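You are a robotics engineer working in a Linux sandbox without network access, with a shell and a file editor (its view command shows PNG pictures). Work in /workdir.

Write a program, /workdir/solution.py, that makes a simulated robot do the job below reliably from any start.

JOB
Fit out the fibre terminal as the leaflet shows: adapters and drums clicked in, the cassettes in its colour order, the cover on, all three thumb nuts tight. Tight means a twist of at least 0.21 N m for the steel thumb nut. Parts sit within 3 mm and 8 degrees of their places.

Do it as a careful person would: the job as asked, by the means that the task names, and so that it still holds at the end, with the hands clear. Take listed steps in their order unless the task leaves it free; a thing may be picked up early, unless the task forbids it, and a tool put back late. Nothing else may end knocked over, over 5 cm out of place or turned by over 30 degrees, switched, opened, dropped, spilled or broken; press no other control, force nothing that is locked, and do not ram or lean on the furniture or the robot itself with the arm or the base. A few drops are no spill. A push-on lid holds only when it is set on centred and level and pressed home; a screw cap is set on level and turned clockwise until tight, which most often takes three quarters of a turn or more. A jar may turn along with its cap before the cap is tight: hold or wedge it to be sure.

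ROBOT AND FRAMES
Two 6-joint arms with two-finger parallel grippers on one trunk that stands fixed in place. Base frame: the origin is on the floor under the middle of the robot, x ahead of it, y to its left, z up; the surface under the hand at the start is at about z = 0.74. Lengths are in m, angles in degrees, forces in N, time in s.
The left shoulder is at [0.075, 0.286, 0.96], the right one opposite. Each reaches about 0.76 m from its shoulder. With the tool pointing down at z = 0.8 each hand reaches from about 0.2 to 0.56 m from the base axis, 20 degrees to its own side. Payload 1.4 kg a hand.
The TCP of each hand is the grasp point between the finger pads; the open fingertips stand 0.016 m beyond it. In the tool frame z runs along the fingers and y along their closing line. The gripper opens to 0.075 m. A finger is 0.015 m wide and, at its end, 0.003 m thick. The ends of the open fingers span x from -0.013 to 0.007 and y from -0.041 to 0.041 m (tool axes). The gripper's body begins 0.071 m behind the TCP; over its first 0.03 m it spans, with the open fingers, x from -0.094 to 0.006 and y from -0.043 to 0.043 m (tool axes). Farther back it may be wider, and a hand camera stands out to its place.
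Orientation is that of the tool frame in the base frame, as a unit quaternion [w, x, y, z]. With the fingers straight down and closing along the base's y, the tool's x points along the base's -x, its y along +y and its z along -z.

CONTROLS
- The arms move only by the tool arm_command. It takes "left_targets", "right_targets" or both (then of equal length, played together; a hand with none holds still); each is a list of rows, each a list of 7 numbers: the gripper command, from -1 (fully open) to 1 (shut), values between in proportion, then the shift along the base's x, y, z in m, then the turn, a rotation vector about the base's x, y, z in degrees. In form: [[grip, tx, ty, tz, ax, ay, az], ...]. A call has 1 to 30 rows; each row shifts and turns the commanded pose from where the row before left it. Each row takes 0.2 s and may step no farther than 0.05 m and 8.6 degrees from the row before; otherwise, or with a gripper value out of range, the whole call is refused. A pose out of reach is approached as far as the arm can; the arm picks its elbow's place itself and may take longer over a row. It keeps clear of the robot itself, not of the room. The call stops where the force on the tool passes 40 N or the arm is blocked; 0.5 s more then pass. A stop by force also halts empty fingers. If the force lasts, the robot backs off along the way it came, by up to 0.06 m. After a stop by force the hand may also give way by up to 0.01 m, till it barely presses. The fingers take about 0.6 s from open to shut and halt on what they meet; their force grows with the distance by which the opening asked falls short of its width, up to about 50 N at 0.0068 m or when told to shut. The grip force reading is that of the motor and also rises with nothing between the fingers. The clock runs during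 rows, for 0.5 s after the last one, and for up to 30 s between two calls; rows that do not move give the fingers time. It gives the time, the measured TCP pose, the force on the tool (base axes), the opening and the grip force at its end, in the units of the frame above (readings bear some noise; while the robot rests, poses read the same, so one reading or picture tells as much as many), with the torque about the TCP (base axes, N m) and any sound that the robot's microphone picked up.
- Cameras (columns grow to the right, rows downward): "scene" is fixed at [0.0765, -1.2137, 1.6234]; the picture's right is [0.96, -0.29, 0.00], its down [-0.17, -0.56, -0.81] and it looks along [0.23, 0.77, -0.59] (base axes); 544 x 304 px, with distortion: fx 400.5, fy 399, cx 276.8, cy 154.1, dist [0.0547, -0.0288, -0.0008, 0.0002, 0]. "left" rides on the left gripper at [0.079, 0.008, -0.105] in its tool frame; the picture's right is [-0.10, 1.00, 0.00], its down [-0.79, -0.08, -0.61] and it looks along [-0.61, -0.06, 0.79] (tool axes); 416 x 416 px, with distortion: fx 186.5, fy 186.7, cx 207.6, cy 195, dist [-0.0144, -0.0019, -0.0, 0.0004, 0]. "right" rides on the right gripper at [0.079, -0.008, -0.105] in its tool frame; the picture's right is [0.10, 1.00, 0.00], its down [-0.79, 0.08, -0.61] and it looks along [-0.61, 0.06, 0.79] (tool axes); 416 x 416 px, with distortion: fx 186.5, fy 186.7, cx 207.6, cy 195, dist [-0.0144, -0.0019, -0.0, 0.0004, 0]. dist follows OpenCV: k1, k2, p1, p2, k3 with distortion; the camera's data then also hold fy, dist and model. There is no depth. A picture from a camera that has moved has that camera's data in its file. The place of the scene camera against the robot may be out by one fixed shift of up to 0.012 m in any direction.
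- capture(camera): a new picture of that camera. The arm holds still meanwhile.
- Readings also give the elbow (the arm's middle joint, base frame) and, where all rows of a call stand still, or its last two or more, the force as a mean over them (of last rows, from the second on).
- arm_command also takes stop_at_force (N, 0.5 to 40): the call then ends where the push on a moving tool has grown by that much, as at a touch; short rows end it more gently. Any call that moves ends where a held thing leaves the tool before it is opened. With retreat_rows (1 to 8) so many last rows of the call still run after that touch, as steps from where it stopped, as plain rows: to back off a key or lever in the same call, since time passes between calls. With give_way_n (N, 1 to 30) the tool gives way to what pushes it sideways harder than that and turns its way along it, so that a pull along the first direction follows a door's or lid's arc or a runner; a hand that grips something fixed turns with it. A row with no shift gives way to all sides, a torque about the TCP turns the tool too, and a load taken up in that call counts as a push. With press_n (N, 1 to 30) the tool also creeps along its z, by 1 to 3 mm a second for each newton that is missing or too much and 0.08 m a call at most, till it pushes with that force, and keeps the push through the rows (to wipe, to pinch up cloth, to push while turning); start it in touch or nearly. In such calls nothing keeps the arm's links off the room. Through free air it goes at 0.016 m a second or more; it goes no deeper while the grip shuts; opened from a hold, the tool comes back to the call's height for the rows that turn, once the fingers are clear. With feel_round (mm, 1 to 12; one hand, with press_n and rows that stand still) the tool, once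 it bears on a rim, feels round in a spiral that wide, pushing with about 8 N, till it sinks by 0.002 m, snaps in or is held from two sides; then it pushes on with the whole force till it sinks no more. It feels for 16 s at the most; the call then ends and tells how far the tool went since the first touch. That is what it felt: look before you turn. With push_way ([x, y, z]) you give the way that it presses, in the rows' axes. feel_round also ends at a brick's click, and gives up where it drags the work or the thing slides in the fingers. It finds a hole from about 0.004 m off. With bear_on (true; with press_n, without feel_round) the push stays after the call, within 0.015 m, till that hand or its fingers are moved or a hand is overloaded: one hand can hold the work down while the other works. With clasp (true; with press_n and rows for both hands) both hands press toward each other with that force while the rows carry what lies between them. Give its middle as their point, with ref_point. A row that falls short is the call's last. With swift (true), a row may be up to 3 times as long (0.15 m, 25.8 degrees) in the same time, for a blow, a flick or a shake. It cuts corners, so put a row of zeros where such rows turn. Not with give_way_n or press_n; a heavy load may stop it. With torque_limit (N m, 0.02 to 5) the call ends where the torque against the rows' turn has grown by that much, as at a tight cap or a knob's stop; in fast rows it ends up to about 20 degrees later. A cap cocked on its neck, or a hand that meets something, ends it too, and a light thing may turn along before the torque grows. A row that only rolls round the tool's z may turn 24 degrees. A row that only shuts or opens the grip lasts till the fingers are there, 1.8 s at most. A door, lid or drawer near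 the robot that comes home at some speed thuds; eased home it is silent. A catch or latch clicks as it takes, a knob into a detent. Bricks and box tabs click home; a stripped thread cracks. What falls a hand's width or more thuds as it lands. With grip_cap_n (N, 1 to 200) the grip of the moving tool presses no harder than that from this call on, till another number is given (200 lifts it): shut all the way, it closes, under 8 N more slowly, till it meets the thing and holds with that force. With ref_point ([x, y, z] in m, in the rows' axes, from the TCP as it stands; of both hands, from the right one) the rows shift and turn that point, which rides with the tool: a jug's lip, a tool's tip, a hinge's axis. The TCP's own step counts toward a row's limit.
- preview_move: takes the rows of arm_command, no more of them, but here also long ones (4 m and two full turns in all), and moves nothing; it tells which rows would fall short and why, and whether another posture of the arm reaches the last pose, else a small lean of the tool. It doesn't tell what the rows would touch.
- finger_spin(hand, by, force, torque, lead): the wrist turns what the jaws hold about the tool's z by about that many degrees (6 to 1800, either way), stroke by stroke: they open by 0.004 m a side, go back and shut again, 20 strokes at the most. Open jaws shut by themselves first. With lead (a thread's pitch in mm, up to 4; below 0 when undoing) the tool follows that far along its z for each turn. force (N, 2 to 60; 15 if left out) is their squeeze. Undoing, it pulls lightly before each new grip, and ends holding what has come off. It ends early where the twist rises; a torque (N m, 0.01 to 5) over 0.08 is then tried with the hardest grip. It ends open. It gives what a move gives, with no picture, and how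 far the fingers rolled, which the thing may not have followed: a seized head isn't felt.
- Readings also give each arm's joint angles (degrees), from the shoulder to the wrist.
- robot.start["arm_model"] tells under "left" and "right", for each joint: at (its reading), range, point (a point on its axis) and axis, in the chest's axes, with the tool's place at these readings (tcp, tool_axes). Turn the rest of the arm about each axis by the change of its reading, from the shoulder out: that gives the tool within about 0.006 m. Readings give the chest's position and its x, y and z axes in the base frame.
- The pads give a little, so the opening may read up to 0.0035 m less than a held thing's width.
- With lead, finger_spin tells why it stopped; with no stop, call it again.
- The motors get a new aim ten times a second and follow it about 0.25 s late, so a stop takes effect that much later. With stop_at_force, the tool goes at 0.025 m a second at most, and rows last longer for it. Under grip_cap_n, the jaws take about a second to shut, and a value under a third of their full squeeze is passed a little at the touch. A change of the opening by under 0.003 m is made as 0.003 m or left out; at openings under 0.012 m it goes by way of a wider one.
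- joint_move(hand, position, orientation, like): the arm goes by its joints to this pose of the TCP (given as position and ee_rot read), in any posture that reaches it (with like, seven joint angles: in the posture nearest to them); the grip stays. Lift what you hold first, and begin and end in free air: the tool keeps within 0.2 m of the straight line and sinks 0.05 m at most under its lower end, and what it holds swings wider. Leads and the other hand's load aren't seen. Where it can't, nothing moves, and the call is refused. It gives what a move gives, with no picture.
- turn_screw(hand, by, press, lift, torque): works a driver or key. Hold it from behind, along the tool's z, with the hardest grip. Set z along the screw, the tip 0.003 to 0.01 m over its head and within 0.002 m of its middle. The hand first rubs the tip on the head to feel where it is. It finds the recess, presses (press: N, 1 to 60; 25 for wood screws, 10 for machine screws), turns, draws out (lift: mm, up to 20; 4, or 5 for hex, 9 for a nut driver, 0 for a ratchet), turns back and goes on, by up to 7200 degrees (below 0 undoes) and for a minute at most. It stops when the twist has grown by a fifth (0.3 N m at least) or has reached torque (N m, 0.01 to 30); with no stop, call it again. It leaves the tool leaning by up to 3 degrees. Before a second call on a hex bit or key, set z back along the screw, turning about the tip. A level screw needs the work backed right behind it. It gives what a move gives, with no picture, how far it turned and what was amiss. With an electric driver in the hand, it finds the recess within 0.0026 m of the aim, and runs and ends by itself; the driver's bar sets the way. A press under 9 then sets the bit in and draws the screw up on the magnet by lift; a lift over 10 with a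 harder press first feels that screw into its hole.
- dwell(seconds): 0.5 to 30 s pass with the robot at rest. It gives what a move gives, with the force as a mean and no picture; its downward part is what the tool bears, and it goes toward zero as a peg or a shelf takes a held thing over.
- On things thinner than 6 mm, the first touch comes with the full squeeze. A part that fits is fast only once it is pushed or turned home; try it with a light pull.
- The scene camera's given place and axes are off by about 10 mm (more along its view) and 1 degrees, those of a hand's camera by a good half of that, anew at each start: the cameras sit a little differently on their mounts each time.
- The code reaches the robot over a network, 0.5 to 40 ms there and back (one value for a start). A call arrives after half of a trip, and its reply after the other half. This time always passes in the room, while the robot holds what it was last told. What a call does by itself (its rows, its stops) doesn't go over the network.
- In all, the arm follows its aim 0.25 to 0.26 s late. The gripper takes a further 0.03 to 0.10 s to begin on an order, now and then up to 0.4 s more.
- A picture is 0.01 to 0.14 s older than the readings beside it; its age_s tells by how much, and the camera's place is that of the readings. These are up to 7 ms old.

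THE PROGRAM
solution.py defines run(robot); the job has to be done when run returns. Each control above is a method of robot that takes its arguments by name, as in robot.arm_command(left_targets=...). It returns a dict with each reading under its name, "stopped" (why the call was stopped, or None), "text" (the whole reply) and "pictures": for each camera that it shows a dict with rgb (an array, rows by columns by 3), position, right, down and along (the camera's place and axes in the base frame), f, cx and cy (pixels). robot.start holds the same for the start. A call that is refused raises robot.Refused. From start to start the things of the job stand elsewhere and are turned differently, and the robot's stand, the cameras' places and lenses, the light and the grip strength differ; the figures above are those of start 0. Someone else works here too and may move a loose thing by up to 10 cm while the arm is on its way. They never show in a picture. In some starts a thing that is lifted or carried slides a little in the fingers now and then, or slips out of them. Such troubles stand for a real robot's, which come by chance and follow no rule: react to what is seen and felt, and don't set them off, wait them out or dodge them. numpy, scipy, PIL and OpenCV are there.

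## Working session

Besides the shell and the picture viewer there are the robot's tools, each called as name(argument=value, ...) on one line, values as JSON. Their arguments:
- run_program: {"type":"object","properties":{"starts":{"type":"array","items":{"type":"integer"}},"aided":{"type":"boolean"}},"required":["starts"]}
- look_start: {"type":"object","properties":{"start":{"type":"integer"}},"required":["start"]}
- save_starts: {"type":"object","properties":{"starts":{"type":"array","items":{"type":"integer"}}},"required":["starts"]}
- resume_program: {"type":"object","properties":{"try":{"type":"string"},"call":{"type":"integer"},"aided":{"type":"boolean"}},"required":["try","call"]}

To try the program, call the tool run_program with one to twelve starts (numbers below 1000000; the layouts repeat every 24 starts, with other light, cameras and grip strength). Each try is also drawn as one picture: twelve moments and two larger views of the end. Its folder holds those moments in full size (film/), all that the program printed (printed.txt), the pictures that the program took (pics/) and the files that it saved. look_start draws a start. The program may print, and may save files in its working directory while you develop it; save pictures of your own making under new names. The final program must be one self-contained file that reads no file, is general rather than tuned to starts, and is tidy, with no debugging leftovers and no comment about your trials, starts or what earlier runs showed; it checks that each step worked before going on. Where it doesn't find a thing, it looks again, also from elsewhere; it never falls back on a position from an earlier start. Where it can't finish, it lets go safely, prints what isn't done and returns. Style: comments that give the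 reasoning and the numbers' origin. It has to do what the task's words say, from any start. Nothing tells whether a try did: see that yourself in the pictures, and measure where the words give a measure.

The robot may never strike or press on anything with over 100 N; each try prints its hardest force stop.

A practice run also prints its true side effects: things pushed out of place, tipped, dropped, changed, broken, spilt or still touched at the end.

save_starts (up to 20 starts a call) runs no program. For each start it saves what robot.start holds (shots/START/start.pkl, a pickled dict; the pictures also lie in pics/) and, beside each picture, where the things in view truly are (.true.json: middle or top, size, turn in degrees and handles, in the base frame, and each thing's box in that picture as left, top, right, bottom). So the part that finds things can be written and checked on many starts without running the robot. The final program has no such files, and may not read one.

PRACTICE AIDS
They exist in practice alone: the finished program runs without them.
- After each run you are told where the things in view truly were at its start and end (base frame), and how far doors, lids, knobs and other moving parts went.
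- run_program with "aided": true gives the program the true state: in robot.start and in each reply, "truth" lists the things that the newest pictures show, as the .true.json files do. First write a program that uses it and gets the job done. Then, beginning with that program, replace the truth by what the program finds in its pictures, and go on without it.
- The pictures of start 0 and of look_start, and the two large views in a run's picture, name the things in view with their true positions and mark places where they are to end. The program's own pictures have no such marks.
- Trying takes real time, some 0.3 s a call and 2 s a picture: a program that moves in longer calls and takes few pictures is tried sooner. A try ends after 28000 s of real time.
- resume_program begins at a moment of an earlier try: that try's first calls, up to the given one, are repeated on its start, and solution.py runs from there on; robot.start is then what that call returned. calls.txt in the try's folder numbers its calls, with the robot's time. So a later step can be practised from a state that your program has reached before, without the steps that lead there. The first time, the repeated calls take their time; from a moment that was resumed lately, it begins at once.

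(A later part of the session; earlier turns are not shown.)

```bash
cd /workdir; cat src/g_hands.py
```

```text
# ---------------------------------------------------------------- handling

Grip = namedtuple("Grip", "cost arm hold heading blockers")
GAPE, RELEASE = 14, 9  # how much wider than a part the jaws open to take it, and to leave it
# The jaws fix a part but for a small slide along the pads and a pitch about their closing line.
GRIPPED = np.array([3, 0.3, 0.3, 0.3 * DEG, 2 * DEG, 0.5 * DEG])
SLID = np.array([8, 0.4, 8, 0.5 * DEG, 15 * DEG, 1 * DEG])
SEATED = np.array([0.4, 0.4, 5, 2 * DEG, 2 * DEG, 1 * DEG])
TIGHT = 0.3  # N m: the 0.21 asked for, and a margin for the joints' friction
OVER_POSTS = 86  # a part's underside at this height clears all of the open housing


def tool_for(grip, pose):
    return pose @ flat(0, 0, grip.heading) @ grip.hold.pose


def tip_height(tool):
    return apply(tool, FINGERTIPS)[..., 2].min(-1)


class Handling(Bench):
    """The motions: take, put down, fit, press, screw, rake and slide."""

    def __init__(self, robot):
        super().__init__(robot)
        self.lost_at = None  # where a part that is missing was last
        self.housing_in_doubt = False
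        self.taken_from = None  # where the part in hand lay
        self.engaged = None  # the seat that it has touched

    # ---- seeing what is at hand

    def refind(self, shot, thing, reach):
        """Take a loose part's pose from this picture. One that is not there is forgotten."""
        pose, sureness = self.sight(shot, thing.kind, thing.pose, reach, self.screens(thing))
        DEV('refind', thing.kind.name, DEV.six(step_to(thing.pose, pose)), sureness)  #dbg
        if sureness < 0.4:
            self.mirages.append(thing)
            self.lose(thing, "is not where it was")
        thing.pose = pose

    def lose(self, thing, why):
        self.forget(thing)
        self.lost_at = thing.pose[:3, 3] * [1, 1, 0]
        raise Trouble(f"the {thing.kind.name} {why}")

    def refind_neighbours(self, shot, thing):
        """Places from different pictures disagree by up to 15 mm, too much for the fingers' room."""
        for other in self.loose + [self.strip]:
            if other is not thing and other.gap(thing.kind, thing.pose[None])[0] < 45:
                pose, sureness = self.sight(shot, other.kind, other.pose, 14, self.screens(other))
                if sureness > 0.55 and apart(pose, thing.pose) > 15:
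                    other.pose = pose

    def check_grip(self, arm, shot):
        """Find the held part in a picture; it may have slid in the fingers or out of them."""
        thing, kind = arm.thing, arm.thing.kind
        if arm.opening < arm.hold.width - 7:
            self.dropped(arm)
        order = [1, 0, 2, 4, 3, 5] if arm.hold.turn else slice(None)
        along = flat(0, 0, arm.hold.turn * DEG)
        expected = shot.tool @ arm.grip

        def search(xs, zs, pitches, spread):
            x, z, pitch = mesh(xs, zs, np.multiply(pitches, DEG))
            poses = expected @ along @ frame(np.c_[x, 0 * x, z], rot(1, pitch)) @ inverse(along)
            return shot.search(kind.shape, poses, spread[order], tries=2)

        pose, share = search(span(4, 0.7), [0], [0], GRIPPED)
        slid, slid_share = search(span(12, 1), span(10, 2), span(6, 1.5) if kind is COVER else span(24, 4), SLID)
        DEV('grip', arm.opening, DEV.six(step_to(expected, pose)), share, 'free', DEV.six(step_to(expected, slid)), slid_share)  #dbg
        if slid_share - 0.008 * np.linalg.norm(step_to(pose, slid)[:3]) > share + 0.09:
            pose, share = slid, slid_share
        DEV.fit(shot, kind.name, pose, share, 'grip')  #dbg
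        if share > 0.35:
            arm.grip = inverse(shot.tool) @ pose
        thing.pose = arm.load

    def dropped(self, arm):
        thing = arm.thing
        thing.pose, arm.thing, arm.weight = arm.load, None, 0.0
        self.lose(thing, "has left the fingers")

    def check_housing(self, shot, reach, others=()):
        """Take the housing's pose as this arm sees it, so that the arm's own errors drop out."""
        pose = self.sight_housing(shot, reach, others)
        if pose is None:
            self.housing_in_doubt = True
            raise Trouble("the housing is not where it was")
        self.set_housing(pose)

    def observe(self, arm, reach):
        """Measure the held part and the housing in one picture."""
        shot = self.look(arm)
        self.check_grip(arm, shot)
        self.check_housing(shot, reach, [(arm.thing.kind.shape, arm.load)])
        return shot

    # ---- taking and putting down

    def take(self, thing, grip):
        arm, hold, kind = grip.arm, grip.hold, thing.kind
        opening = min(hold.width + GAPE, WIDEST)
        near = kind.height - hold.tip + 5
        self.travel(arm, raised(tool_for(grip, thing.pose), near + 40), opening)
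        for reach in (24, 6):
            shot, before = self.look(arm), thing.pose
            self.refind(shot, thing, reach)
            if reach > 6:
                self.refind_neighbours(shot, thing)
            # A round part, or one turned by half a turn, may come back with another heading.
            grip = grip._replace(heading=grip.heading + self.same_heading(kind, before, thing.pose))
            tool = tool_for(grip, thing.pose)
            if arm.leeway(tool) < -4 or self.clearance(arm, tool[None], opening, self.obstacles())[0] < -2:
                raise Trouble(f"the {kind.name} cannot be taken as planned")
            arm.settle(raised(tool, near), (1.5, 1.5, 2.5), 3)
        # The fingertips feel for the table, or the cover's top, which pictures place less well.
        ground = thing.pose[2, 3] + LID if kind is COVER else 0
        sunk, error = raised(tool, ground - tip_height(tool)), 0
        if self.clearance(arm, sunk[None], opening, self.obstacles(thing))[0] > -1:
            arm.touch(raised(sunk, -1))
            error = np.clip(tip_height(arm.tool) - ground + 0.5, -7, 7)
        if tool[2, 3] - sunk[2, 3] > 0.5:
            arm.settle(raised(tool, error), (2, 2, 1), 3)
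        part = raised(thing.pose @ flat(0, 0, grip.heading), error)
        self.grasp(arm, thing, hold, part)
        DEV('took', kind.name, 'error', error, arm.opening, DEV.six(step_to(inverse(hold.pose), arm.grip)))  #dbg
        arm.line(raised(arm.goal, 35 + 40 * (tip_height(tool) > 14 and kind is not COVER)))
        self.check_grip(arm, self.look(arm))

    @staticmethod
    def same_heading(kind, before, after):
        turn = yaw_of(before) - yaw_of(after)
        return turn if kind.round else np.pi * np.round(turn / np.pi)

    def grasp(self, arm, thing, hold, part):
        """Shut the jaws on a part at this pose. They centre it and turn it square to them."""
        arm.jaws(SHUT, grip_cap_n=200)
        if abs(arm.opening - hold.width + 1) > 5:
            arm.jaws(hold.width + GAPE)
            arm.line(raised(arm.goal, 40))
            self.lose(thing, "was not gripped properly")
        ideal = inverse(hold.pose)
        free = [0, 1, 1, 1, 0, 0] if hold.turn else [1, 0, 1, 0, 1, 0]
        arm.grip = nudged(ideal, step_to(ideal, inverse(arm.tool) @ part) * free)
        arm.thing, arm.hold, thing.held = thing, hold, True
        arm.weight = 2.0 * (thing.kind is COVER)
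        self.taken_from, self.engaged = levelled(part), None

    def let_go(self, arm, seat=None):
        """Open, on the table or on a seat, and rise clear of the part."""
        thing, arm.weight = arm.thing, 0.0
        thing.pose, thing.held, arm.thing = levelled(arm.load), False, None
        if seat:
            self.assign(seat, thing)
        arm.jaws(arm.hold.width + (RELEASE if seat else GAPE))
        arm.line(raised(arm.goal, thing.kind.height - arm.hold.tip + 35))

    def put(self, arm, pose):
        """Stand the held part on the table."""
        thing = arm.thing
        self.travel(arm, raised(pose @ inverse(arm.grip), 45))
        self.check_grip(arm, self.look(arm))
        tool = pose @ inverse(arm.grip)
        arm.settle(raised(tool, 12), (3, 3, 3), 2)
        arm.touch(raised(tool, -2), 2)
        self.let_go(arm)
        self.refind(self.look(arm), thing, 12)

    # ---- fitting

    def place_of(self, seat, heading):
        return self.housing.pose @ seat.pose @ flat(0, 0, heading)

    def over(self, seat, grip, height=0.0):
        """The tool pose that has the held part so high over its seat."""
        return raised(self.place_of(seat, grip.heading) @ inverse(grip.arm.grip), height)

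    def offset(self, seat, grip):
        return step_to(self.place_of(seat, grip.heading), grip.arm.load)

    def bring(self, seat, grip):
        """Carry the held part to above the housing, and check that it can go down from there."""
        arm, high = grip.arm, max(OVER_POSTS - seat.pose[2, 3], seat.depth + 22)
        self.travel(arm, self.over(seat, grip, high))
        self.observe(arm, 15)
        tool = self.over(seat, grip)
        if arm.leeway(tool) < -6 or self.clearance(arm, tool[None], arm.hold.width, self.obstacles())[0] < -2.5:
            DEV('cannot', arm.leeway(tool), self.clearance(arm, tool[None], arm.hold.width, self.obstacles())[0])  #dbg
            raise Trouble(f"the {seat.name} cannot be fitted as it is held")
        arm.settle(self.over(seat, grip, high - 8), (2, 2, 3), 2)

    def land(self, seat, grip, aside=0.0):
        """Measure again from just above the guides, and set the part on them, so far aside
        along the tool's x, which pictures judge least well."""
        def tool(height):
            return self.over(seat, grip, seat.depth + height) @ frame([aside, 0, 0])

        grip.arm.settle(tool(6), tries=2)
        self.observe(grip.arm, 5)
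        grip.arm.settle(tool(5), tries=2)
        self.engaged = seat
        grip.arm.touch(tool(-3))
        DEV('landed', DEV.six(self.offset(seat, grip)), 'depth', seat.depth)  #dbg

    def fit(self, seat, grip):
        """Bring the held part to its seat, ease it into the guides, and press it home."""
        arm = grip.arm

        def height():
            return self.offset(seat, grip)[2]

        self.bring(seat, grip)
        entered = max(seat.depth - 5.5, 2.5)
        for _ in range(5):
            self.land(seat, grip)
            if height() > entered:
                self.anchor(arm, seat, grip.heading)
            for force, sense in ((1.5, 1), (2.2, -1), (2.9, 1)):
                if height() > entered:
                    self.wiggle(arm, self.over(seat, grip, min(height(), seat.depth) - 3), force, sense)
                    DEV('wiggled', DEV.six(self.offset(seat, grip)))  #dbg
            if height() <= entered:
                self.observe(arm, 2.5)
                DEV('inside', DEV.six(self.offset(seat, grip)))  #dbg
                if height() <= entered + 1.5 and np.hypot(*self.offset(seat, grip)[:2]) < 3:
                    break
        else:
            raise Trouble(f"the {seat.name} does not enter its guides")
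        arm.touch(self.over(seat, grip))
        if height() > 3.5 and seat.push:
            self.wiggle(arm, self.over(seat, grip, -4), 2.5, 1)
        clicked = self.press(arm, self.over(seat, grip), seat.push)
        self.let_go(arm, seat)
        self.inspect(self.look(arm), seat)
        seat.fast = seat.fast and clicked

    def anchor(self, arm, seat, heading):
        """A part that rests on its guides is at a known height, which a picture judges less
        well than its direction; so it is moved along the line of sight to that height."""
        place = self.place_of(seat, heading)
        eye = apply(inverse(place), self.observe(arm, 2.5).pose[:3, 3])
        place = self.place_of(seat, heading)
        seen = apply(inverse(place), arm.load[:3, 3])
        rest = seat.depth - 0.3
        if -2 < seen[2] - rest < 7 and (seat.kind not in CASSETTES or seen[2] > rest - 1):
            seen = eye + (seen - eye) * (rest - eye[2]) / (seen[2] - eye[2])
            arm.grip = inverse(arm.tool) @ frame(apply(place, seen), arm.load[:3, :3])
        DEV('rested', DEV.six(step_to(place, arm.load)))  #dbg

    def wiggle(self, arm, tool, force, sense):
        """Push down with 3 N while a sideways force goes round twice and the part turns a
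        little to and fro. This overcomes friction, and the guides' bevels do the rest."""
        centre = frame((tool @ arm.grip)[:3, 3])
        aims = []
        for i, way in enumerate(np.tile(circle(6)[::sense], (2, 1))):
            turn = 0 if arm.thing.kind.round else np.sin(i * np.pi / 2) * min(1.5 * DEG, 1.5 / arm.thing.kind.radius)
            aims.append(arm.aim_for(centre @ flat(0, 0, turn) @ inverse(centre) @ tool, force * way - 3 * UP))
        arm.goal = tool
        arm.play(aims + [arm.aim_for(tool, -3 * UP)])

    def press(self, arm, tool, push):
        """Press with the given force or, without one, harder and harder till it clicks."""
        arm.heard, arm.goal = "", tool
        try:
            for force in [push] if push else (15, 21, 26, 30, 34, 37):
                arm.line(tool, force, stride=12)
                DEV('push', force, (arm.tool - tool)[:3, 3], arm.force, arm.heard)  #dbg
                if "snap" in arm.heard:
                    break
            arm.line(tool, 1.5, stride=25)
        except Trouble as trouble:
            DEV('press stopped', trouble, arm.heard)  #dbg
            if arm.thing and arm.opening < arm.hold.width - 7:
                self.dropped(arm)
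        return bool(push) or "snap" in arm.heard

    def inspect(self, shot, seat):
        """Check that a part sits on its seat; it is fast if it is also right down."""
        thing, kind, seat.fast = seat.thing, seat.kind, False
        self.check_housing(shot, 7.5)
        others = self.screens(thing) + [(HOUSING.shape, self.housing.pose)]
        pose, share = shot.search(kind.shape, raised(thing.pose, span(seat.depth / 2 + 1, 1)[:, None] + seat.depth / 2), SEATED, others)
        miss = step_to(thing.pose, pose)
        DEV.fit(shot, kind.name, pose, share, 'seated')  #dbg
        DEV('INSPECT', seat.name, DEV.six(miss), share)  #dbg
        seat.fast = share > 0.35 and miss[2] < 2.5
        self.set_housing(levelled(self.housing.pose))

    def poke(self, seat, arm, tool):
        """Press a part home with the shut fingertips; tool is in the axes of the housing."""
        self.travel(arm, raised(self.housing.pose @ tool, OVER_POSTS - tip_height(tool)), 30)
        self.check_housing(self.look(arm), 15)
        arm.settle(raised(self.housing.pose @ tool, 25), (2, 2, 3), 2)
        self.check_housing(self.look(arm), 5)
        arm.settle(raised(self.housing.pose @ tool, 10), opening=SHUT)
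        arm.touch(self.housing.pose @ tool)
        clicked = self.press(arm, self.housing.pose @ tool, seat.push)
        arm.line(raised(arm.goal, 40), opening=60)
        self.inspect(self.look(arm), seat)
        return clicked

    # ---- thumb nuts

    def stroke(self, seat, grip):
        """The headings about the grip's own that are in reach and clear, in clockwise order."""
        headings = grip.heading - span(105, 7.5) * DEG
        tools = self.place_of(seat, headings) @ grip.hold.pose
        room = self.clearance(grip.arm, tools, grip.hold.width + GAPE, self.obstacles(seat.thing))
        bad = (grip.arm.leeway(tools) < 0) | (room < -0.5)
        middle = len(headings) // 2
        bad[middle - 3:middle + 4] = False
        runs = np.cumsum(bad)
        DEV('stroke', headings[(runs == runs[middle]) & ~bad][[0, -1]] / DEG, grip.heading / DEG, grip.hold.tilt)  #dbg
        return headings[(runs == runs[middle]) & ~bad]

    def twirl(self, seat, arm, headings, pose, down=0.0, **options):
        """Turn the whole hand about the stud; pose is the tool's on the seat, at heading zero."""
        tools = self.place_of(seat, headings) @ pose
        arm.goal = tools[-1]
        arm.play([arm.aim_for(tool, -down * UP) for tool in tools], **options)

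    def start_thread(self, seat, grip):
        """Set the held nut on its stud and turn it till a light pull no longer lifts it off."""
        arm, headings = grip.arm, self.stroke(seat, grip)[-16:]
        first, last = grip._replace(heading=headings[0]), grip._replace(heading=headings[-1])
        self.bring(seat, first)
        for aside in (0, 0, 1.5, -1.5, 3, -3):
            self.land(seat, first, aside)
            pose = frame([0, 0, seat.depth - 3]) @ inverse(arm.grip) @ frame([aside, 0, 0])
            self.wiggle(arm, self.place_of(seat, headings[0]) @ pose, 1.2, 1)
            self.twirl(seat, arm, headings, pose, 3)
            DEV('turned', DEV.six(self.offset(seat, last)))  #dbg
            # Asking for 14 mm more pulls with 4 N at most, which is less than the housing weighs.
            arm.line(self.over(seat, last, seat.depth + 14))
            self.observe(arm, 5)
            DEV('pulled', DEV.six(self.offset(seat, last)), arm.force, arm.wrench[:3])  #dbg
            if self.offset(seat, last)[2] < seat.depth + 3:
                break
            self.twirl(seat, arm, headings[::-1], raised(pose, 17))
        else:
            raise Trouble(f"the {seat.name} does not take its thread")
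        arm.touch(self.over(seat, last, seat.depth - 2), 0)
        self.let_go(arm, seat)

    def screw(self, seat, grip):
        """Run a nut down, and tighten it. Its thread is 6 mm long, with a pitch of about 1 mm.

        On the way down the jaws squeeze so lightly that they slip when the nut arrives.
        """
        arm, hold = grip.arm, grip.hold
        headings, pose, wide = self.stroke(seat, grip), raised(hold.pose, 2), hold.width + 12

        def surround(heading):
            self.travel(arm, raised(self.place_of(seat, heading) @ pose, 40), wide)
            self.check_housing(self.look(arm), 15)
            arm.settle(self.place_of(seat, heading) @ pose, (1.5, 1.5, 2), 3)

        def turn(headings, squeeze, torque):
            """Whether the twist grew by so much (N m) on the way."""
            arm.jaws(SHUT, grip_cap_n=squeeze)
            if abs(arm.opening - hold.width + 1) > 5:
                arm.jaws(wide)
                self.lose(seat.thing, "is not on its stud")
            try:
                self.twirl(seat, arm, headings, pose, torque_limit=torque)
            except Stopped as stop:
                DEV('turn stopped', stop, yaw_of(inverse(self.place_of(seat, headings[0]) @ pose) @ arm.tool) / DEG)  #dbg
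                return "torque" in str(stop) or "twist" in str(stop)
            finally:
                DEV('turn', squeeze, arm.opening, arm.moment[2], arm.wrench[[0, 1, 2, 5]])  #dbg
                arm.jaws(wide)
            return False

        surround(headings[0])
        for _ in range(int(seat.turns * 2 * np.pi / np.ptp(headings)) + 1):
            if turn(headings, 8, 0.15) or not arm.in_step:
                break
            self.twirl(seat, arm, headings[::-1], pose)
            self.follow_housing(self.look(arm), seat)
        seat.turns = 1
        # Half a degree a row, or the late stop would add much to the twist.
        start = grip.heading + 15 * DEG
        surround(start)
        tight = turn(start - np.arange(30) * 1.0 * DEG, 200, TIGHT)
        DEV.nut(self, seat, grip, surround, turn, start, tight)  #dbg
        arm.line(raised(arm.goal, 35))
        self.inspect(self.look(arm), seat)
        seat.fast = seat.fast and tight

    def follow_housing(self, shot, seat):
        """The housing may creep under the strokes; not every heading shows enough of it."""
        pose = self.sight_housing(shot, 5)
        if pose is not None:
            self.set_housing(pose)
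            DEV.height(self, shot, seat)  #dbg

    # ---- sliding things on the table

    def rake(self, thing, arm, tool, shift):
        """Press the shut fingertips on a part, and draw it along by so much."""
        self.travel(arm, raised(tool, 45), 50)
        point = apply(inverse(thing.pose), apply(tool, TIP[:3, 3]))
        before = thing.pose
        self.refind(self.look(arm), thing, 24)
        after = thing.pose @ flat(0, 0, self.same_heading(thing.kind, before, thing.pose))
        tool = moved(tool, apply(after, point) - apply(before, point))
        arm.settle(raised(tool, 14), (2, 2, 3), 3, opening=SHUT)
        down = 7 if thing.kind is COVER else 3
        arm.touch(raised(tool, -1), down)
        length = np.linalg.norm(shift)
        tools = [moved(tool, shift * share - UP) for share in np.linspace(0, 1, int(length / 8) + 2)]
        arm.goal = tools[-1]
        # The table rubs with about half the load.
        arm.play([arm.aim_for(pose, down * (0.5 * shift / length - UP)) for pose in tools])
        DEV('raked', thing.kind.name, shift, DEV.six(step_to(arm.goal, arm.tool)))  #dbg
        arm.goal = arm.tool
        arm.line(raised(arm.goal, 45))
        self.forget(thing)
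        self.lost_at = thing.pose[:3, 3] + shift

    def slide(self, grip, path):
        """Take the housing by a wall and slide it through these poses."""
        arm = grip.arm
        self.travel(arm, raised(tool_for(grip, self.housing.pose), OVER_POSTS - 16), grip.hold.width + 20)
        for reach, height in ((15, 26), (5, 0)):
            self.check_housing(self.look(arm), reach)
            if apart(self.housing.pose, path[0]) > 20:
                raise Trouble("the housing has moved")
            arm.settle(raised(tool_for(grip, self.housing.pose), height), (2, 2, 2), 3)
        arm.jaws(SHUT, grip_cap_n=200)
        held = inverse(self.housing.pose) @ arm.tool
        if arm.opening < grip.hold.width + 4:
            goal = path[-1]
            try:
                self.drag(arm, held, path)
                # The housing trails the soft arm, so the aim is set beyond by what is still missing.
                for _ in range(2):
                    now = levelled(arm.tool @ inverse(held))
                    DEV('slid', DEV.xyw(path[0]), DEV.xyw(path[-1]), DEV.xyw(now), arm.opening, arm.wrench)  #dbg
                    further = goal @ inverse(now) @ path[-1]
                    if 6 < misplaced(now, path[-1]) < 30 and arm.leeway(further @ held) > -5:
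                        self.drag(arm, held, [goal, further])
                        goal = further
            finally:
                self.set_housing(levelled(arm.tool @ inverse(held)))
            arm.goal = arm.tool
            arm.line(arm.goal)
        arm.jaws(grip.hold.width + 20)
        arm.line(raised(arm.goal, OVER_POSTS - 16))
        self.check_housing(self.look(arm), 25)
        self.set_housing(levelled(self.housing.pose))

    def drag(self, arm, held, path):
        """Friction at the housing's four corners, 4.5 N in all, is in part made up for in advance."""
        feet, aims = HOUSING.corners[::2], []
        for a, b in zip(path, path[1:]):
            ways = apply(b, feet) - apply(a, feet)
            forces = 2.5 / 4 * ways / (np.linalg.norm(ways, axis=1, keepdims=True) + 1)
            for pose in (between(a, b, share) for share in (1 / 3, 2 / 3, 1)):
                tool = raised(pose, self.housing.pose[2, 3]) @ held
                twist = np.cross(apply(pose, feet) - tool[:3, 3], forces)[:, 2].sum()
                aims.append(arm.aim_for(tool, forces.sum(0), twist))
        arm.play(aims)
```

```bash
cd /workdir; cat src/h_plan.py
```

```text
# ---------------------------------------------------------------- planning
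#
# Ways to do a thing are compared by cost. One unit is about what ten degrees of
# tilt, 10 mm less leeway or 1.5 mm less room add to the risk.

STAGING, CLEARING = 5.0, 6.0  # costs of putting a part down on the way, and of moving another aside


def effort(arm, hold, tools, spare=0.0):
    """Cost of these tool poses for the arm alone; infinite with less than spare leeway."""
    leeway = np.minimum(arm.leeway(tools), arm.leeway(raised(tools, 45)) + 12) - spare
    cost = abs(hold.tilt - 8) / 10 + 1.5 * hold.rough + np.maximum(20 - leeway, 0) / 10
    return np.where(leeway > 0, cost, np.inf)


def crowding(room):
    return np.where(room > 0, 0.7 * np.maximum(4 - room, 0), np.inf)


def over_stroke(costs):
    """A nut needs strokes of 60 degrees about a heading, and is sooner done with 120."""
    def worst(steps):
        return np.max([np.roll(costs, i, -1) for i in range(-steps, steps + 1)], 0)

    return np.minimum(worst(2) + 1.5, worst(4))


def fitting_holds(kind):
    return [hold for hold in kind.holds if not hold.rough and hold.tilt <= (16 if kind is NUT else 35)]


class Job(Handling):
    """Decides, again after every action, what brings the leaflet's next step nearer."""

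    def __init__(self, robot):
        super().__init__(robot)
        self.steps = leaflet_steps()
        self.pokes = Counter()
        self.fitters = {}  # kinds that only these arms can get hold of
        self.errand = None  # a part that the housing has made way for, and the housing as it stood
        self.refusal = robot.Refused
        self.surveys_due = 2
        self.unrest, self.chance = 0, np.random.default_rng(0)

    def varied(self, costs):
        """After setbacks the costs get a random share, so that the same attempt is not repeated."""
        return costs + 0.8 * min(self.unrest, 4) * self.chance.random(np.shape(costs))

    def open_steps(self):
        steps = [[seat for seat in step if not seat.fast] for step in self.steps]
        return [step for step in steps if step]

    # ---- grips

    def rated(self, arm, tools, opening, costs, own=None, ignored=()):
        """These costs with those of the hand's surroundings, and the loose things in its way."""
        costs, good, blockers = costs.copy(), np.flatnonzero(np.isfinite(costs)), defaultdict(list)
        movable = [thing for thing in self.loose if thing is not own and thing not in ignored]
        room = self.clearance(arm, tools[good], opening, self.obstacles(*movable, *ignored))
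        good, room = good[room > 0], room[room > 0]
        costs[np.setdiff1d(np.arange(len(costs)), good)] = np.inf
        for thing in movable:
            if len(good) and apart(tools[good], thing.pose).min() < thing.kind.radius + 150:
                free = self.clearance(arm, tools[good], opening, [thing])
                room = np.where(free > 0, np.minimum(room, free), room)
                for i in good[free <= 0]:
                    blockers[i].append(thing)
                    costs[i] += CLEARING
        costs[good] += crowding(room)
        return costs, blockers

    def grips(self, holds, pose, gape, own=None, strokes=False, ignored=()):
        """The best grip for each arm and hold on a part at this pose, the cheapest first."""
        found = []
        for arm, hold in itertools.product(self.arms, holds):
            tools = pose @ hold.poses
            costs, blockers = self.rated(arm, tools, min(hold.width + gape, WIDEST), effort(arm, hold, tools), own, ignored)
            costs = over_stroke(costs) if strokes else costs
            costs = self.varied(costs + abs(backward(arm.shoulder, tools)[0][:, 5]) / (120 * DEG))
            i = costs.argmin()
            if np.isfinite(costs[i]):
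                found.append(Grip(costs[i], arm, hold, hold.headings[i], blockers[i]))
        return sorted(found, key=lambda grip: grip.cost)

    def picks(self, thing):
        return self.grips(thing.kind.holds, thing.pose, GAPE, thing)

    def fits(self, seat):
        return self.grips(fitting_holds(seat.kind), self.place_of(seat, 0), RELEASE, None, seat.kind is NUT, [seat.thing])

    # ---- moving parts about

    def free_spots(self, thing, keep_clear=()):
        """Poses on the table with room for a part, and a cost for being tight or far."""
        kind = thing.kind
        yaws = [0] if kind.round else np.arange(0, 180, 22.5) * DEG
        spots = flat(*mesh(np.arange(self.table[0][0] + 30, 640, 25), span(620, 25), yaws))
        spots = spots[self.on_table(kind, spots) > (-20 if kind is COVER else 15)]
        for old in thing.former + [thing.pose] * (not thing.held):
            spots = spots[(apart(spots, old) > 30) | (abs(wrapped(yaw_of(spots) - yaw_of(old), np.pi)) * (not kind.round) > 15 * DEG)]
        room = np.full(len(spots), 80.0)
        for other in self.obstacles(thing) + list(keep_clear):
            room = np.minimum(room, other.gap(kind, spots))
            spots, room = spots[room > 14], room[room > 14]
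        return spots, self.varied(np.maximum(45 - room, 0) / 12 + apart(spots, thing.pose) / 400)

    def best_spot(self, thing, picks, fits, keep_clear=()):
        """The cheapest (cost, pick, pose) to put a part down so that one of the fits can follow, or
        at least so that their arm can fetch it. Without fits, either arm should be able to."""
        spots, base = self.free_spots(thing, keep_clear)
        own = [fit.arm for fit in fits] or self.arms
        nexts = [(fit.arm, fit.hold, fit.cost) for fit in fits]
        nexts += [(arm, hold, 2 * STAGING * bool(fits)) for arm in set(own) for hold in thing.kind.holds[1:len(TILTS)]]
        efforts, checked = {}, {}

        def hoped(arm, hold):
            if (arm, hold) not in efforts:
                efforts[arm, hold] = effort(arm, hold, spots[:, None] @ hold.poses, spare=8)
            return efforts[arm, hold].min(1)

        def actual(arm, hold, i):
            if (arm, hold, i) not in checked:
                costs, blockers = self.rated(arm, spots[i] @ hold.poses, hold.width + GAPE + 4, efforts[arm, hold][i], ignored=[thing])
                costs[list(blockers)] = np.inf
                checked[arm, hold, i] = costs.min(), hold.headings[costs.argmin()]
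            return checked[arm, hold, i]

        # Reach alone gives a least cost for all at once; the room for the hand is checked from the best on.
        firsts = np.array([pick.cost + base + hoped(pick.arm, pick.hold) for pick in picks])
        seconds = np.array([extra + hoped(arm, hold) for arm, hold, extra in nexts])
        best = (np.inf, None, None)
        for _ in range(600 if len(spots) else 0):
            totals = firsts.min(0) + seconds.min(0)
            i = totals.argmin()
            if totals[i] >= best[0] - 0.3:
                break
            a, b = firsts[:, i].argmin(), seconds[:, i].argmin()
            cost, heading = actual(picks[a].arm, picks[a].hold, i)
            firsts[a, i] = picks[a].cost + base[i] + cost
            seconds[b, i] = nexts[b][2] + actual(*nexts[b][:2], i)[0]
            if firsts[a, i] + seconds[b, i] < best[0]:
                best = (firsts[a, i] + seconds[b, i], picks[a], spots[i] @ flat(0, 0, heading))
        return best

    def best_rake(self, thing):
        """The cheapest (cost, arm, tool, shift, blockers) to draw a part towards an arm."""
        kind, options = thing.kind, []
        for arm in self.arms:
            home = (arm.shoulder - thing.pose[:3, 3]) * [1, 1, 0]
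            heading, distance = np.arctan2(-home[1], -home[0]), np.linalg.norm(home)
            points = apply(thing.pose, kind.handles)
            point = points[np.argmax(points @ home)]
            yaw, tilt, roll = mesh(heading + span(20, 20) * DEG, np.arange(10, 59, 8) * DEG, span(84, 28) * DEG)
            tools = frame(R=pointing(yaw, tilt, roll)) @ inverse(TIP)
            tools = moved(tools, point - np.outer(tip_height(tools), UP))
            for turn, length in itertools.product(span(60, 20) * DEG, (45, 90, 135)):
                shift = rot(2, turn) @ home * length / distance
                gain = min(distance - np.linalg.norm(home - shift), distance - 480)
                swept = self.trail(thing, point, shift)
                hit = [t for t in self.obstacles(thing) if t.gap(kind, swept).min() < min(8, t.gap(kind, swept[:1])[0] - 2)]
                if gain < 15 or not set(hit) <= set(self.loose) or self.on_table(kind, swept).min() < 0:
                    continue
                leeway = np.minimum(arm.leeway(tools), arm.leeway(moved(tools, shift)))
                costs = np.where(leeway > 0, tilt / DEG / 15 + np.maximum(15 - leeway, 0) / 8, np.inf)
                costs[np.argsort(costs)[12:]] = np.inf
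                blockers = defaultdict(list)
                for share in (0, 0.5, 1):
                    costs, more = self.rated(arm, raised(moved(tools, share * shift), 4), SHUT, costs, ignored=[thing])
                    for i, things in more.items():
                        blockers[i] += things
                i = costs.argmin()
                options.append((self.varied(costs[i] + CLEARING * len(hit) - gain / 25), arm, tools[i], shift, hit + blockers[i]))
        return min(options, key=lambda option: option[0], default=(np.inf,) * 5)

    @staticmethod
    def trail(thing, point, shift):
        """Poses of a part that is drawn by a point: it trails behind like a cart."""
        poses, count = [thing.pose], int(np.linalg.norm(shift) / 9)
        for _ in range(count):
            lever = (point - poses[-1][:3, 3]) * [1, 1, 0]
            turn = np.cross(lever, shift / count)[2] / (lever @ lever + 0.6 * thing.kind.radius ** 2)
            poses.append(frame(point + shift / count) @ flat(0, 0, turn) @ frame(-point) @ poses[-1])
            point = point + shift / count
        return np.array(poses)

    def transfer(self, thing, fits=(), keep_clear=(), waiting=()):
        """One action towards having the part at a better place. Those waiting for that
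        are not moved for it in turn."""
        waiting = {thing, *waiting}
        picks = [pick for pick in self.picks(thing) if not waiting & set(pick.blockers)]
        cost, pick, spot = self.best_spot(thing, picks, fits, keep_clear) if picks else (np.inf, None, None)
        if pick and not pick.blockers:
            DEV('PLAN stage', thing.kind.name, pick.arm.name, pick.hold.tilt, DEV.xyw(thing.pose), '->', DEV.xyw(spot), cost)  #dbg
            thing.former.append(thing.pose)
            self.errand = self.errand if self.errand and self.errand[0].kind is not thing.kind else None
            self.take(thing, pick)
            return self.put(pick.arm, spot)
        if picks and not pick and fits:
            # There is no room to pass it over, so the housing comes to an arm that can take it.
            self.fitters[thing.kind] = {pick.arm for pick in picks}
            return self.relocate()
        cost, arm, tool, shift, blockers = self.best_rake(thing)
        if np.isfinite(cost) and not blockers and thing.pose[2, 3] < 2:
            DEV('PLAN rake', thing.kind.name, arm.name, DEV.xyw(thing.pose), shift, DEV.xyw(tool)[4], cost)  #dbg
            return self.rake(thing, arm, tool, shift)
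        blockers = pick.blockers if pick else [t for t in blockers if t not in waiting] if np.isfinite(cost) else []
        if blockers:
            way = [Thing(thing.kind, moved(thing.pose, share * (0 if pick else shift))) for share in (0, 0.5, 1)]
            return self.transfer(blockers[0], (), [*keep_clear, *way], waiting)
        home = (min(SHOULDERS.values(), key=lambda s: abs(s[1] - thing.pose[1, 3])) - thing.pose[:3, 3]) * [1, 1, 0]
        way = [Thing(thing.kind, moved(thing.pose, home * length / np.linalg.norm(home))) for length in (0, 60, 120, 180)]
        if min(t.gap(HOUSING, self.housing.pose[None])[0] for t in way) > 70:
            self.mirages.append(thing)
            self.lose(thing, "is out of reach")
        self.errand = (thing, Thing(HOUSING, self.housing.pose))
        self.relocate(away_from=way)

    # ---- moving the housing

    def seat_costs(self, seat, poses):
        """Cost of fitting a seat with the housing at each pose, with leeway to spare."""
        seats = list(itertools.takewhile(lambda other: other is not seat, itertools.chain(*self.steps)))
        around_it = [Thing(HOUSING, np.eye(4))] + [Thing(other.kind, other.pose) for other in seats]
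        best = np.full(len(poses), np.inf)
        for arm, hold in itertools.product(self.fitters.get(seat.kind, self.arms), fitting_holds(seat.kind)):
            tools = seat.pose @ hold.poses
            crowded = crowding(self.clearance(arm, tools, hold.width + RELEASE, around_it) - 0.3)
            # A part on the other arm's side has to be passed over, which for the cover takes much room.
            if all(t.pose[1, 3] * arm.side < -130 for t in self.loose if t.kind is seat.kind):
                crowded += STAGING * (3 if seat.kind is COVER else 0.7)
            near = np.flatnonzero(apart(poses @ seat.pose, frame(arm.shoulder)) < 540 + 3.5 * hold.tilt)
            for part in np.array_split(near, len(near) // 500 + 1):
                costs = np.full((len(part), len(tools)), np.inf)
                usable = np.isfinite(crowded)
                costs[:, usable] = effort(arm, hold, poses[part, None] @ tools[usable], spare=10) + crowded[usable]
                best[part] = np.minimum(best[part], (over_stroke(costs) if seat.kind is NUT else costs).min(1))
        return best

    def housing_paths(self):
        """Cheapest ways (mm) to slide the housing to the poses of a grid about its own."""
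        x, y, yaw = *self.housing.pose[:2, 3], yaw_of(self.housing.pose)
        xs, ys, yaws = x + span(200, 16), y + span(340, 20), yaw + np.arange(36) * 10 * DEG
        poses = flat(*np.meshgrid(xs, ys, yaws, indexing="ij"))
        toll = np.where(self.on_table(HOUSING, poses) > -15, 1.0, np.inf)
        for thing in self.fixtures + self.loose:
            now = thing.gap(HOUSING, self.housing.pose[None])[0]
            # The footprint repeats after half a turn.
            room = np.stack([thing.gap(HOUSING, row[:, :18].reshape(-1, 4, 4)).reshape(-1, 18) for row in poses])
            room = np.tile(room, 2)
            price = np.inf if thing in self.fixtures else 25 if thing.kind is COVER else 6
            toll += np.where(room < min(8, now - 1), price, np.maximum(20 - room, 0) / 30)
        index = np.arange(toll.size).reshape(toll.shape)
        padded = np.pad(np.pad(index, ((1, 1), (1, 1), (0, 0)), "edge"), ((0, 0), (0, 0), (1, 1)), "wrap")
        links = []
        for i, j, k in itertools.product(range(3), repeat=3):
            to = padded[i:i + len(xs), j:j + len(ys), k:k + len(yaws)]
            cost = (1 + np.linalg.norm(np.multiply([i - 1, j - 1, k - 1], [16, 20, 26]))) * toll.ravel()[to]
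            good = np.isfinite(cost + toll) & (to != index)
            links.append(np.c_[cost[good], index[good], to[good]])
        cost, a, b = np.vstack(links).T
        start = index[len(xs) // 2, len(ys) // 2, 0]
        lengths, before = csgraph.dijkstra(csr_matrix((cost, (a, b)), (toll.size,) * 2), indices=start, return_predecessors=True)
        return poses.reshape(-1, 4, 4), lengths, before

    def choose_place(self, poses, lengths, away_from):
        """The pose for the housing that serves the most of the steps to come, soonest."""
        nodes = np.argsort(lengths)[:min(np.isfinite(lengths).sum(), 7000)]
        if away_from:
            room = np.min([thing.gap(HOUSING, poses[nodes]) for thing in away_from], 0)
            nodes = nodes[room > np.clip(room[0] + 40, 30, 75)]
        steps = self.open_steps()
        if len(steps) > 1 and steps[-2][0].kind is COVER:  # with the cover on, the walls cannot be held
            steps[-2:] = [steps[-2] + steps[-1]]
        scores, alive = self.varied(lengths[nodes] / 80), np.arange(len(nodes))
        for n, step in enumerate(steps):
            if not len(alive):
                break
            costs = np.array([self.seat_costs(seat, poses[nodes[alive]]) for seat in step])
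            served = np.isfinite(costs).all(0)
            if n == 0 and not away_from:
                scores[alive] += np.where(served, 0, np.where(np.isfinite(costs).any(0), 10, np.inf))
            alive = alive[served]
            scores[alive] += costs[:, served].mean(0) / 4 - 2
        scores[alive] -= 4
        scores[lengths[nodes] == 0] = np.inf
        if not np.isfinite(scores).any():
            self.fitters.clear()
            raise Trouble("there is no better place for the housing")
        DEV('PLAN place', DEV.xyw(self.housing.pose), '->', DEV.xyw(poses[nodes[scores.argmin()]]), lengths[nodes[scores.argmin()]], 'all' * (scores.argmin() in alive), len(nodes))  #dbg
        return nodes[scores.argmin()]

    def relocate(self, away_from=None):
        """Slide the housing to a better place, clearing the way and changing grips as needed."""
        poses, lengths, before = self.housing_paths()
        node = self.choose_place(poses, lengths, away_from)
        path = [node]
        while before[path[0]] >= 0:
            path.insert(0, before[path[0]])
        path = poses[path]
        lane = [Thing(HOUSING, pose) for pose in path[::2]] + [Thing(HOUSING, path[-1])]
        for _ in range(16):
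            path = path[misplaced(path, self.housing.pose).argmin():]
            ahead = np.array([self.housing.pose, *path[min(1, len(path) - 1):]])
            self.complete_stock()
            hit = [t for t in self.loose if t.gap(HOUSING, ahead).min() < min(5, t.gap(HOUSING, ahead[:1])[0] - 2)]
            if not hit:
                grip, count = self.best_slide(ahead)
                hit = grip.blockers
            if hit:
                self.transfer(hit[0], keep_clear=lane, waiting=[self.housing])
            else:
                DEV('PLAN slide', grip.arm.name, grip.hold.tilt, count, len(ahead))  #dbg
                self.slide(grip, ahead[:count])
                if count == len(ahead):
                    return

    def best_slide(self, path):
        """The grip on the housing that serves best along the path, and for how many of its poses."""
        options = []
        for arm, hold in itertools.product(self.arms, BY_HANDLE if self.covered else HOUSING.holds):
            for heading, pose in zip(hold.headings, hold.poses):
                tools = path @ pose
                inside = [t for t in self.obstacles() if t.seat or t is self.housing]
                room = self.clearance(arm, tools[:1], hold.width + 20, inside)
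                costs = effort(arm, hold, tools, spare=8) + crowding(room)
                count = int(np.isfinite(costs).cumprod().sum())
                if count > 1:
                    costs, blockers = self.rated(arm, tools[:count], hold.width + 20, costs[:count], ignored=inside)
                    count = int(np.isfinite(costs).cumprod().sum())
                    count = min([i for i in blockers if i > 1] + [count])
                if count > 1:
                    # A pull or push through the middle turns the housing least against the pads.
                    way = (path[count - 1] - path[0])[:2, 3]
                    lever = (tools[0] - path[0])[:2, 3]
                    skew = abs(lever[0] * way[1] - lever[1] * way[0]) / (np.linalg.norm(way) + 40)
                    cost = self.varied(costs[:count].mean() + skew / 50 + 8 * (1 - count / len(path)))
                    options.append((Grip(cost, arm, hold, heading, blockers[0] + blockers[1]), count))
        if not options:
            raise Trouble("the housing cannot be held")
        return min(options, key=lambda option: option[0].cost)

    # ---- the job

    def complete_stock(self):
        """Look for missing parts: where one was lost, then over the whole table."""
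        if self.housing_in_doubt:
            self.seek_housing(self.nearest_arm(self.housing.pose[:3, 3]))
            self.housing_in_doubt = False
        if self.lost_at is not None:
            place, self.lost_at = self.lost_at, None
            arm = self.nearest_arm(place)
            for turn in (0, 60, -60):
                if self.missing:
                    self.take_stock([self.look_at(arm, place, 260, turn)])
        while self.missing and self.surveys < self.surveys_due:
            self.take_stock(self.survey())

    def advance(self, seats):
        """One action for these seats, which may be fitted in any order."""
        for seat in seats:
            if seat.thing:
                return self.secure(seat)
        self.complete_stock()
        if self.errand:
            wanted, place = self.errand
            near = [t for t in self.loose if t.kind is wanted.kind and apart(t.pose, wanted.pose) < 200]
            if near:
                return self.transfer(min(near, key=lambda t: apart(t.pose, wanted.pose)), keep_clear=[place])
            self.errand = None
        if seats[0].kind is COVER:  # once it is on, the housing is hard to move out of the way
            for thing in self.loose:
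                if thing.kind is NUT and not self.picks(thing):
                    return self.transfer(thing)
        options, stray = [], []
        picks = {thing: self.picks(thing) for thing in self.loose if any(seat.kind is thing.kind for seat in seats)}
        if not picks:
            self.surveys_due, self.mirages = self.surveys + 1, []
            raise Trouble(f"the {seats[0].kind.name} is not to be seen")
        for order, seat in enumerate(seats):
            fits = self.fits(seat)
            if seat.kind is COVER and not all(self.fits(nut) for nut in self.steps[-1]):
                continue
            for thing in picks:
                if thing.kind is seat.kind and fits:
                    stray.append((not picks[thing], fits[0].cost, thing, fits))
                    options += [(pick.cost + fit.cost + 0.3 * order, thing, pick, seat, fit, fits)
                                for pick, fit in itertools.product(picks[thing], fits)
                                if pick.arm is fit.arm and pick.hold is fit.hold]
        if not stray:
            return self.relocate()
        if not options:
            return self.transfer(*min(stray, key=lambda option: option[:2])[2:])
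        cost, thing, pick, seat, fit, fits = min(options, key=lambda option: option[0])
        if cost > 7 and self.best_spot(thing, picks[thing], fits)[0] + STAGING < cost:
            return self.transfer(thing, fits)
        blockers = pick.blockers + fit.blockers
        if set(blockers) - {thing}:
            return self.transfer((set(blockers) - {thing}).pop(), keep_clear=[self.housing, thing], waiting=[thing])
        DEV('PLAN fit', seat.name, pick.arm.name, pick.hold.tilt, pick.cost, fit.cost)  #dbg
        self.take(thing, pick)
        (self.start_thread if seat.kind is NUT else self.fit)(seat, fit)

    def secure(self, seat):
        """Press home a part that is on its seat but has not clicked or is not right down."""
        if seat.kind is NUT:
            fits = [fit for fit in self.fits(seat) if not fit.blockers]
            return self.screw(seat, fits[0]) if fits else self.relocate()
        options = []
        for arm in self.arms:
            yaw, tilt = mesh(np.arange(0, 360, 15) * DEG, np.array([0, 8, 16, 24]) * DEG)
            tools = frame(R=pointing(yaw, tilt)) @ inverse(TIP)
            tools = seat.pose @ moved(tools, seat.kind.button - np.outer(tip_height(tools), UP))
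            world = self.housing.pose @ tools
            costs = np.where(arm.leeway(world) > 0, tilt / DEG / 10 + np.maximum(20 - arm.leeway(world), 0) / 10, np.inf)
            costs = self.varied(self.rated(arm, raised(world, 3), SHUT, costs, ignored=[seat.thing])[0])
            options.append((costs.min(), arm, tools[costs.argmin()]))
        cost, arm, tool = min(options, key=lambda option: option[0])
        if not np.isfinite(cost):
            return self.relocate()
        self.pokes[seat] += 1
        clicked = self.poke(seat, arm, tool)
        # A part that is right down and has borne the hardest push twice cannot click any more.
        seat.fast = seat.fast and (clicked or self.pokes[seat] > 1)

    def recover(self):
        """Put down whatever is held. What is caught on its seat stays there, or it would lift the housing."""
        for arm in (arm for arm in self.arms if arm.thing):
            if arm.opening < arm.hold.width - 7:
                self.dropped(arm)
            if self.engaged:
                start = arm.goal = arm.tool
                arm.line(raised(start, 17))
                DEV('test lift', arm.tool[2, 3] - start[2, 3])  #dbg
                if arm.tool[2, 3] - start[2, 3] < 7:
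                    arm.line(start)
                    return self.let_go(arm, self.engaged)
                self.engaged = None
            spot = self.best_spot(arm.thing, [Grip(0, arm, arm.hold, 0, [])], ())[2]
            self.put(arm, self.taken_from if spot is None else spot)

    def get_bearings(self):
        self.calibrate()
        shots = self.survey()
        self.map_table(shots)
        self.take_stock(shots)

    def attempt(self, action):
        """Whether the action went through without a setback."""
        try:
            action()
            return True
        except (Trouble, self.refusal) as trouble:
            print("Setback:", trouble)
            DEV('TROUBLE', trouble)  #dbg
            self.unrest += 1
            return False
        except Exception:  #dbg
            DEV.crash()  #dbg
            self.unrest += 1  #dbg

    def work(self):
        """Go on till all is done, or till 30 actions in a row have brought no part home."""
        if not any(self.attempt(self.get_bearings) for _ in range(3)):
            return
        idle, done = 0, 0
        while self.open_steps() and idle < 30:
            if self.attempt(self.recover):
                self.attempt(lambda: self.advance(self.open_steps()[0]))
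            count = sum(seat.fast for step in self.steps for seat in step)
            idle, self.unrest = (0, 0) if count > done else (idle + 1, self.unrest + 0.5 * (idle > 6))
            done = max(done, count)

    def finish(self):
        """Leave nothing in the hands, and both of them clear of the work."""
        any(self.attempt(self.recover) for _ in range(3))
        for arm in self.arms:
            any(self.attempt(lambda: self.park(arm)) for _ in range(2))


def run(robot):
    robot = DEV.watch(robot)  #dbg
    job = Job(robot)
    DEV.job(job)  #dbg
    try:
        job.work()
    finally:
        job.finish()
    left = [seat.name for step in job.open_steps() for seat in step]
    print("Not done: " + ", ".join(left) if left else "The terminal is fitted out.")
    DEV.save()  #dbg
```

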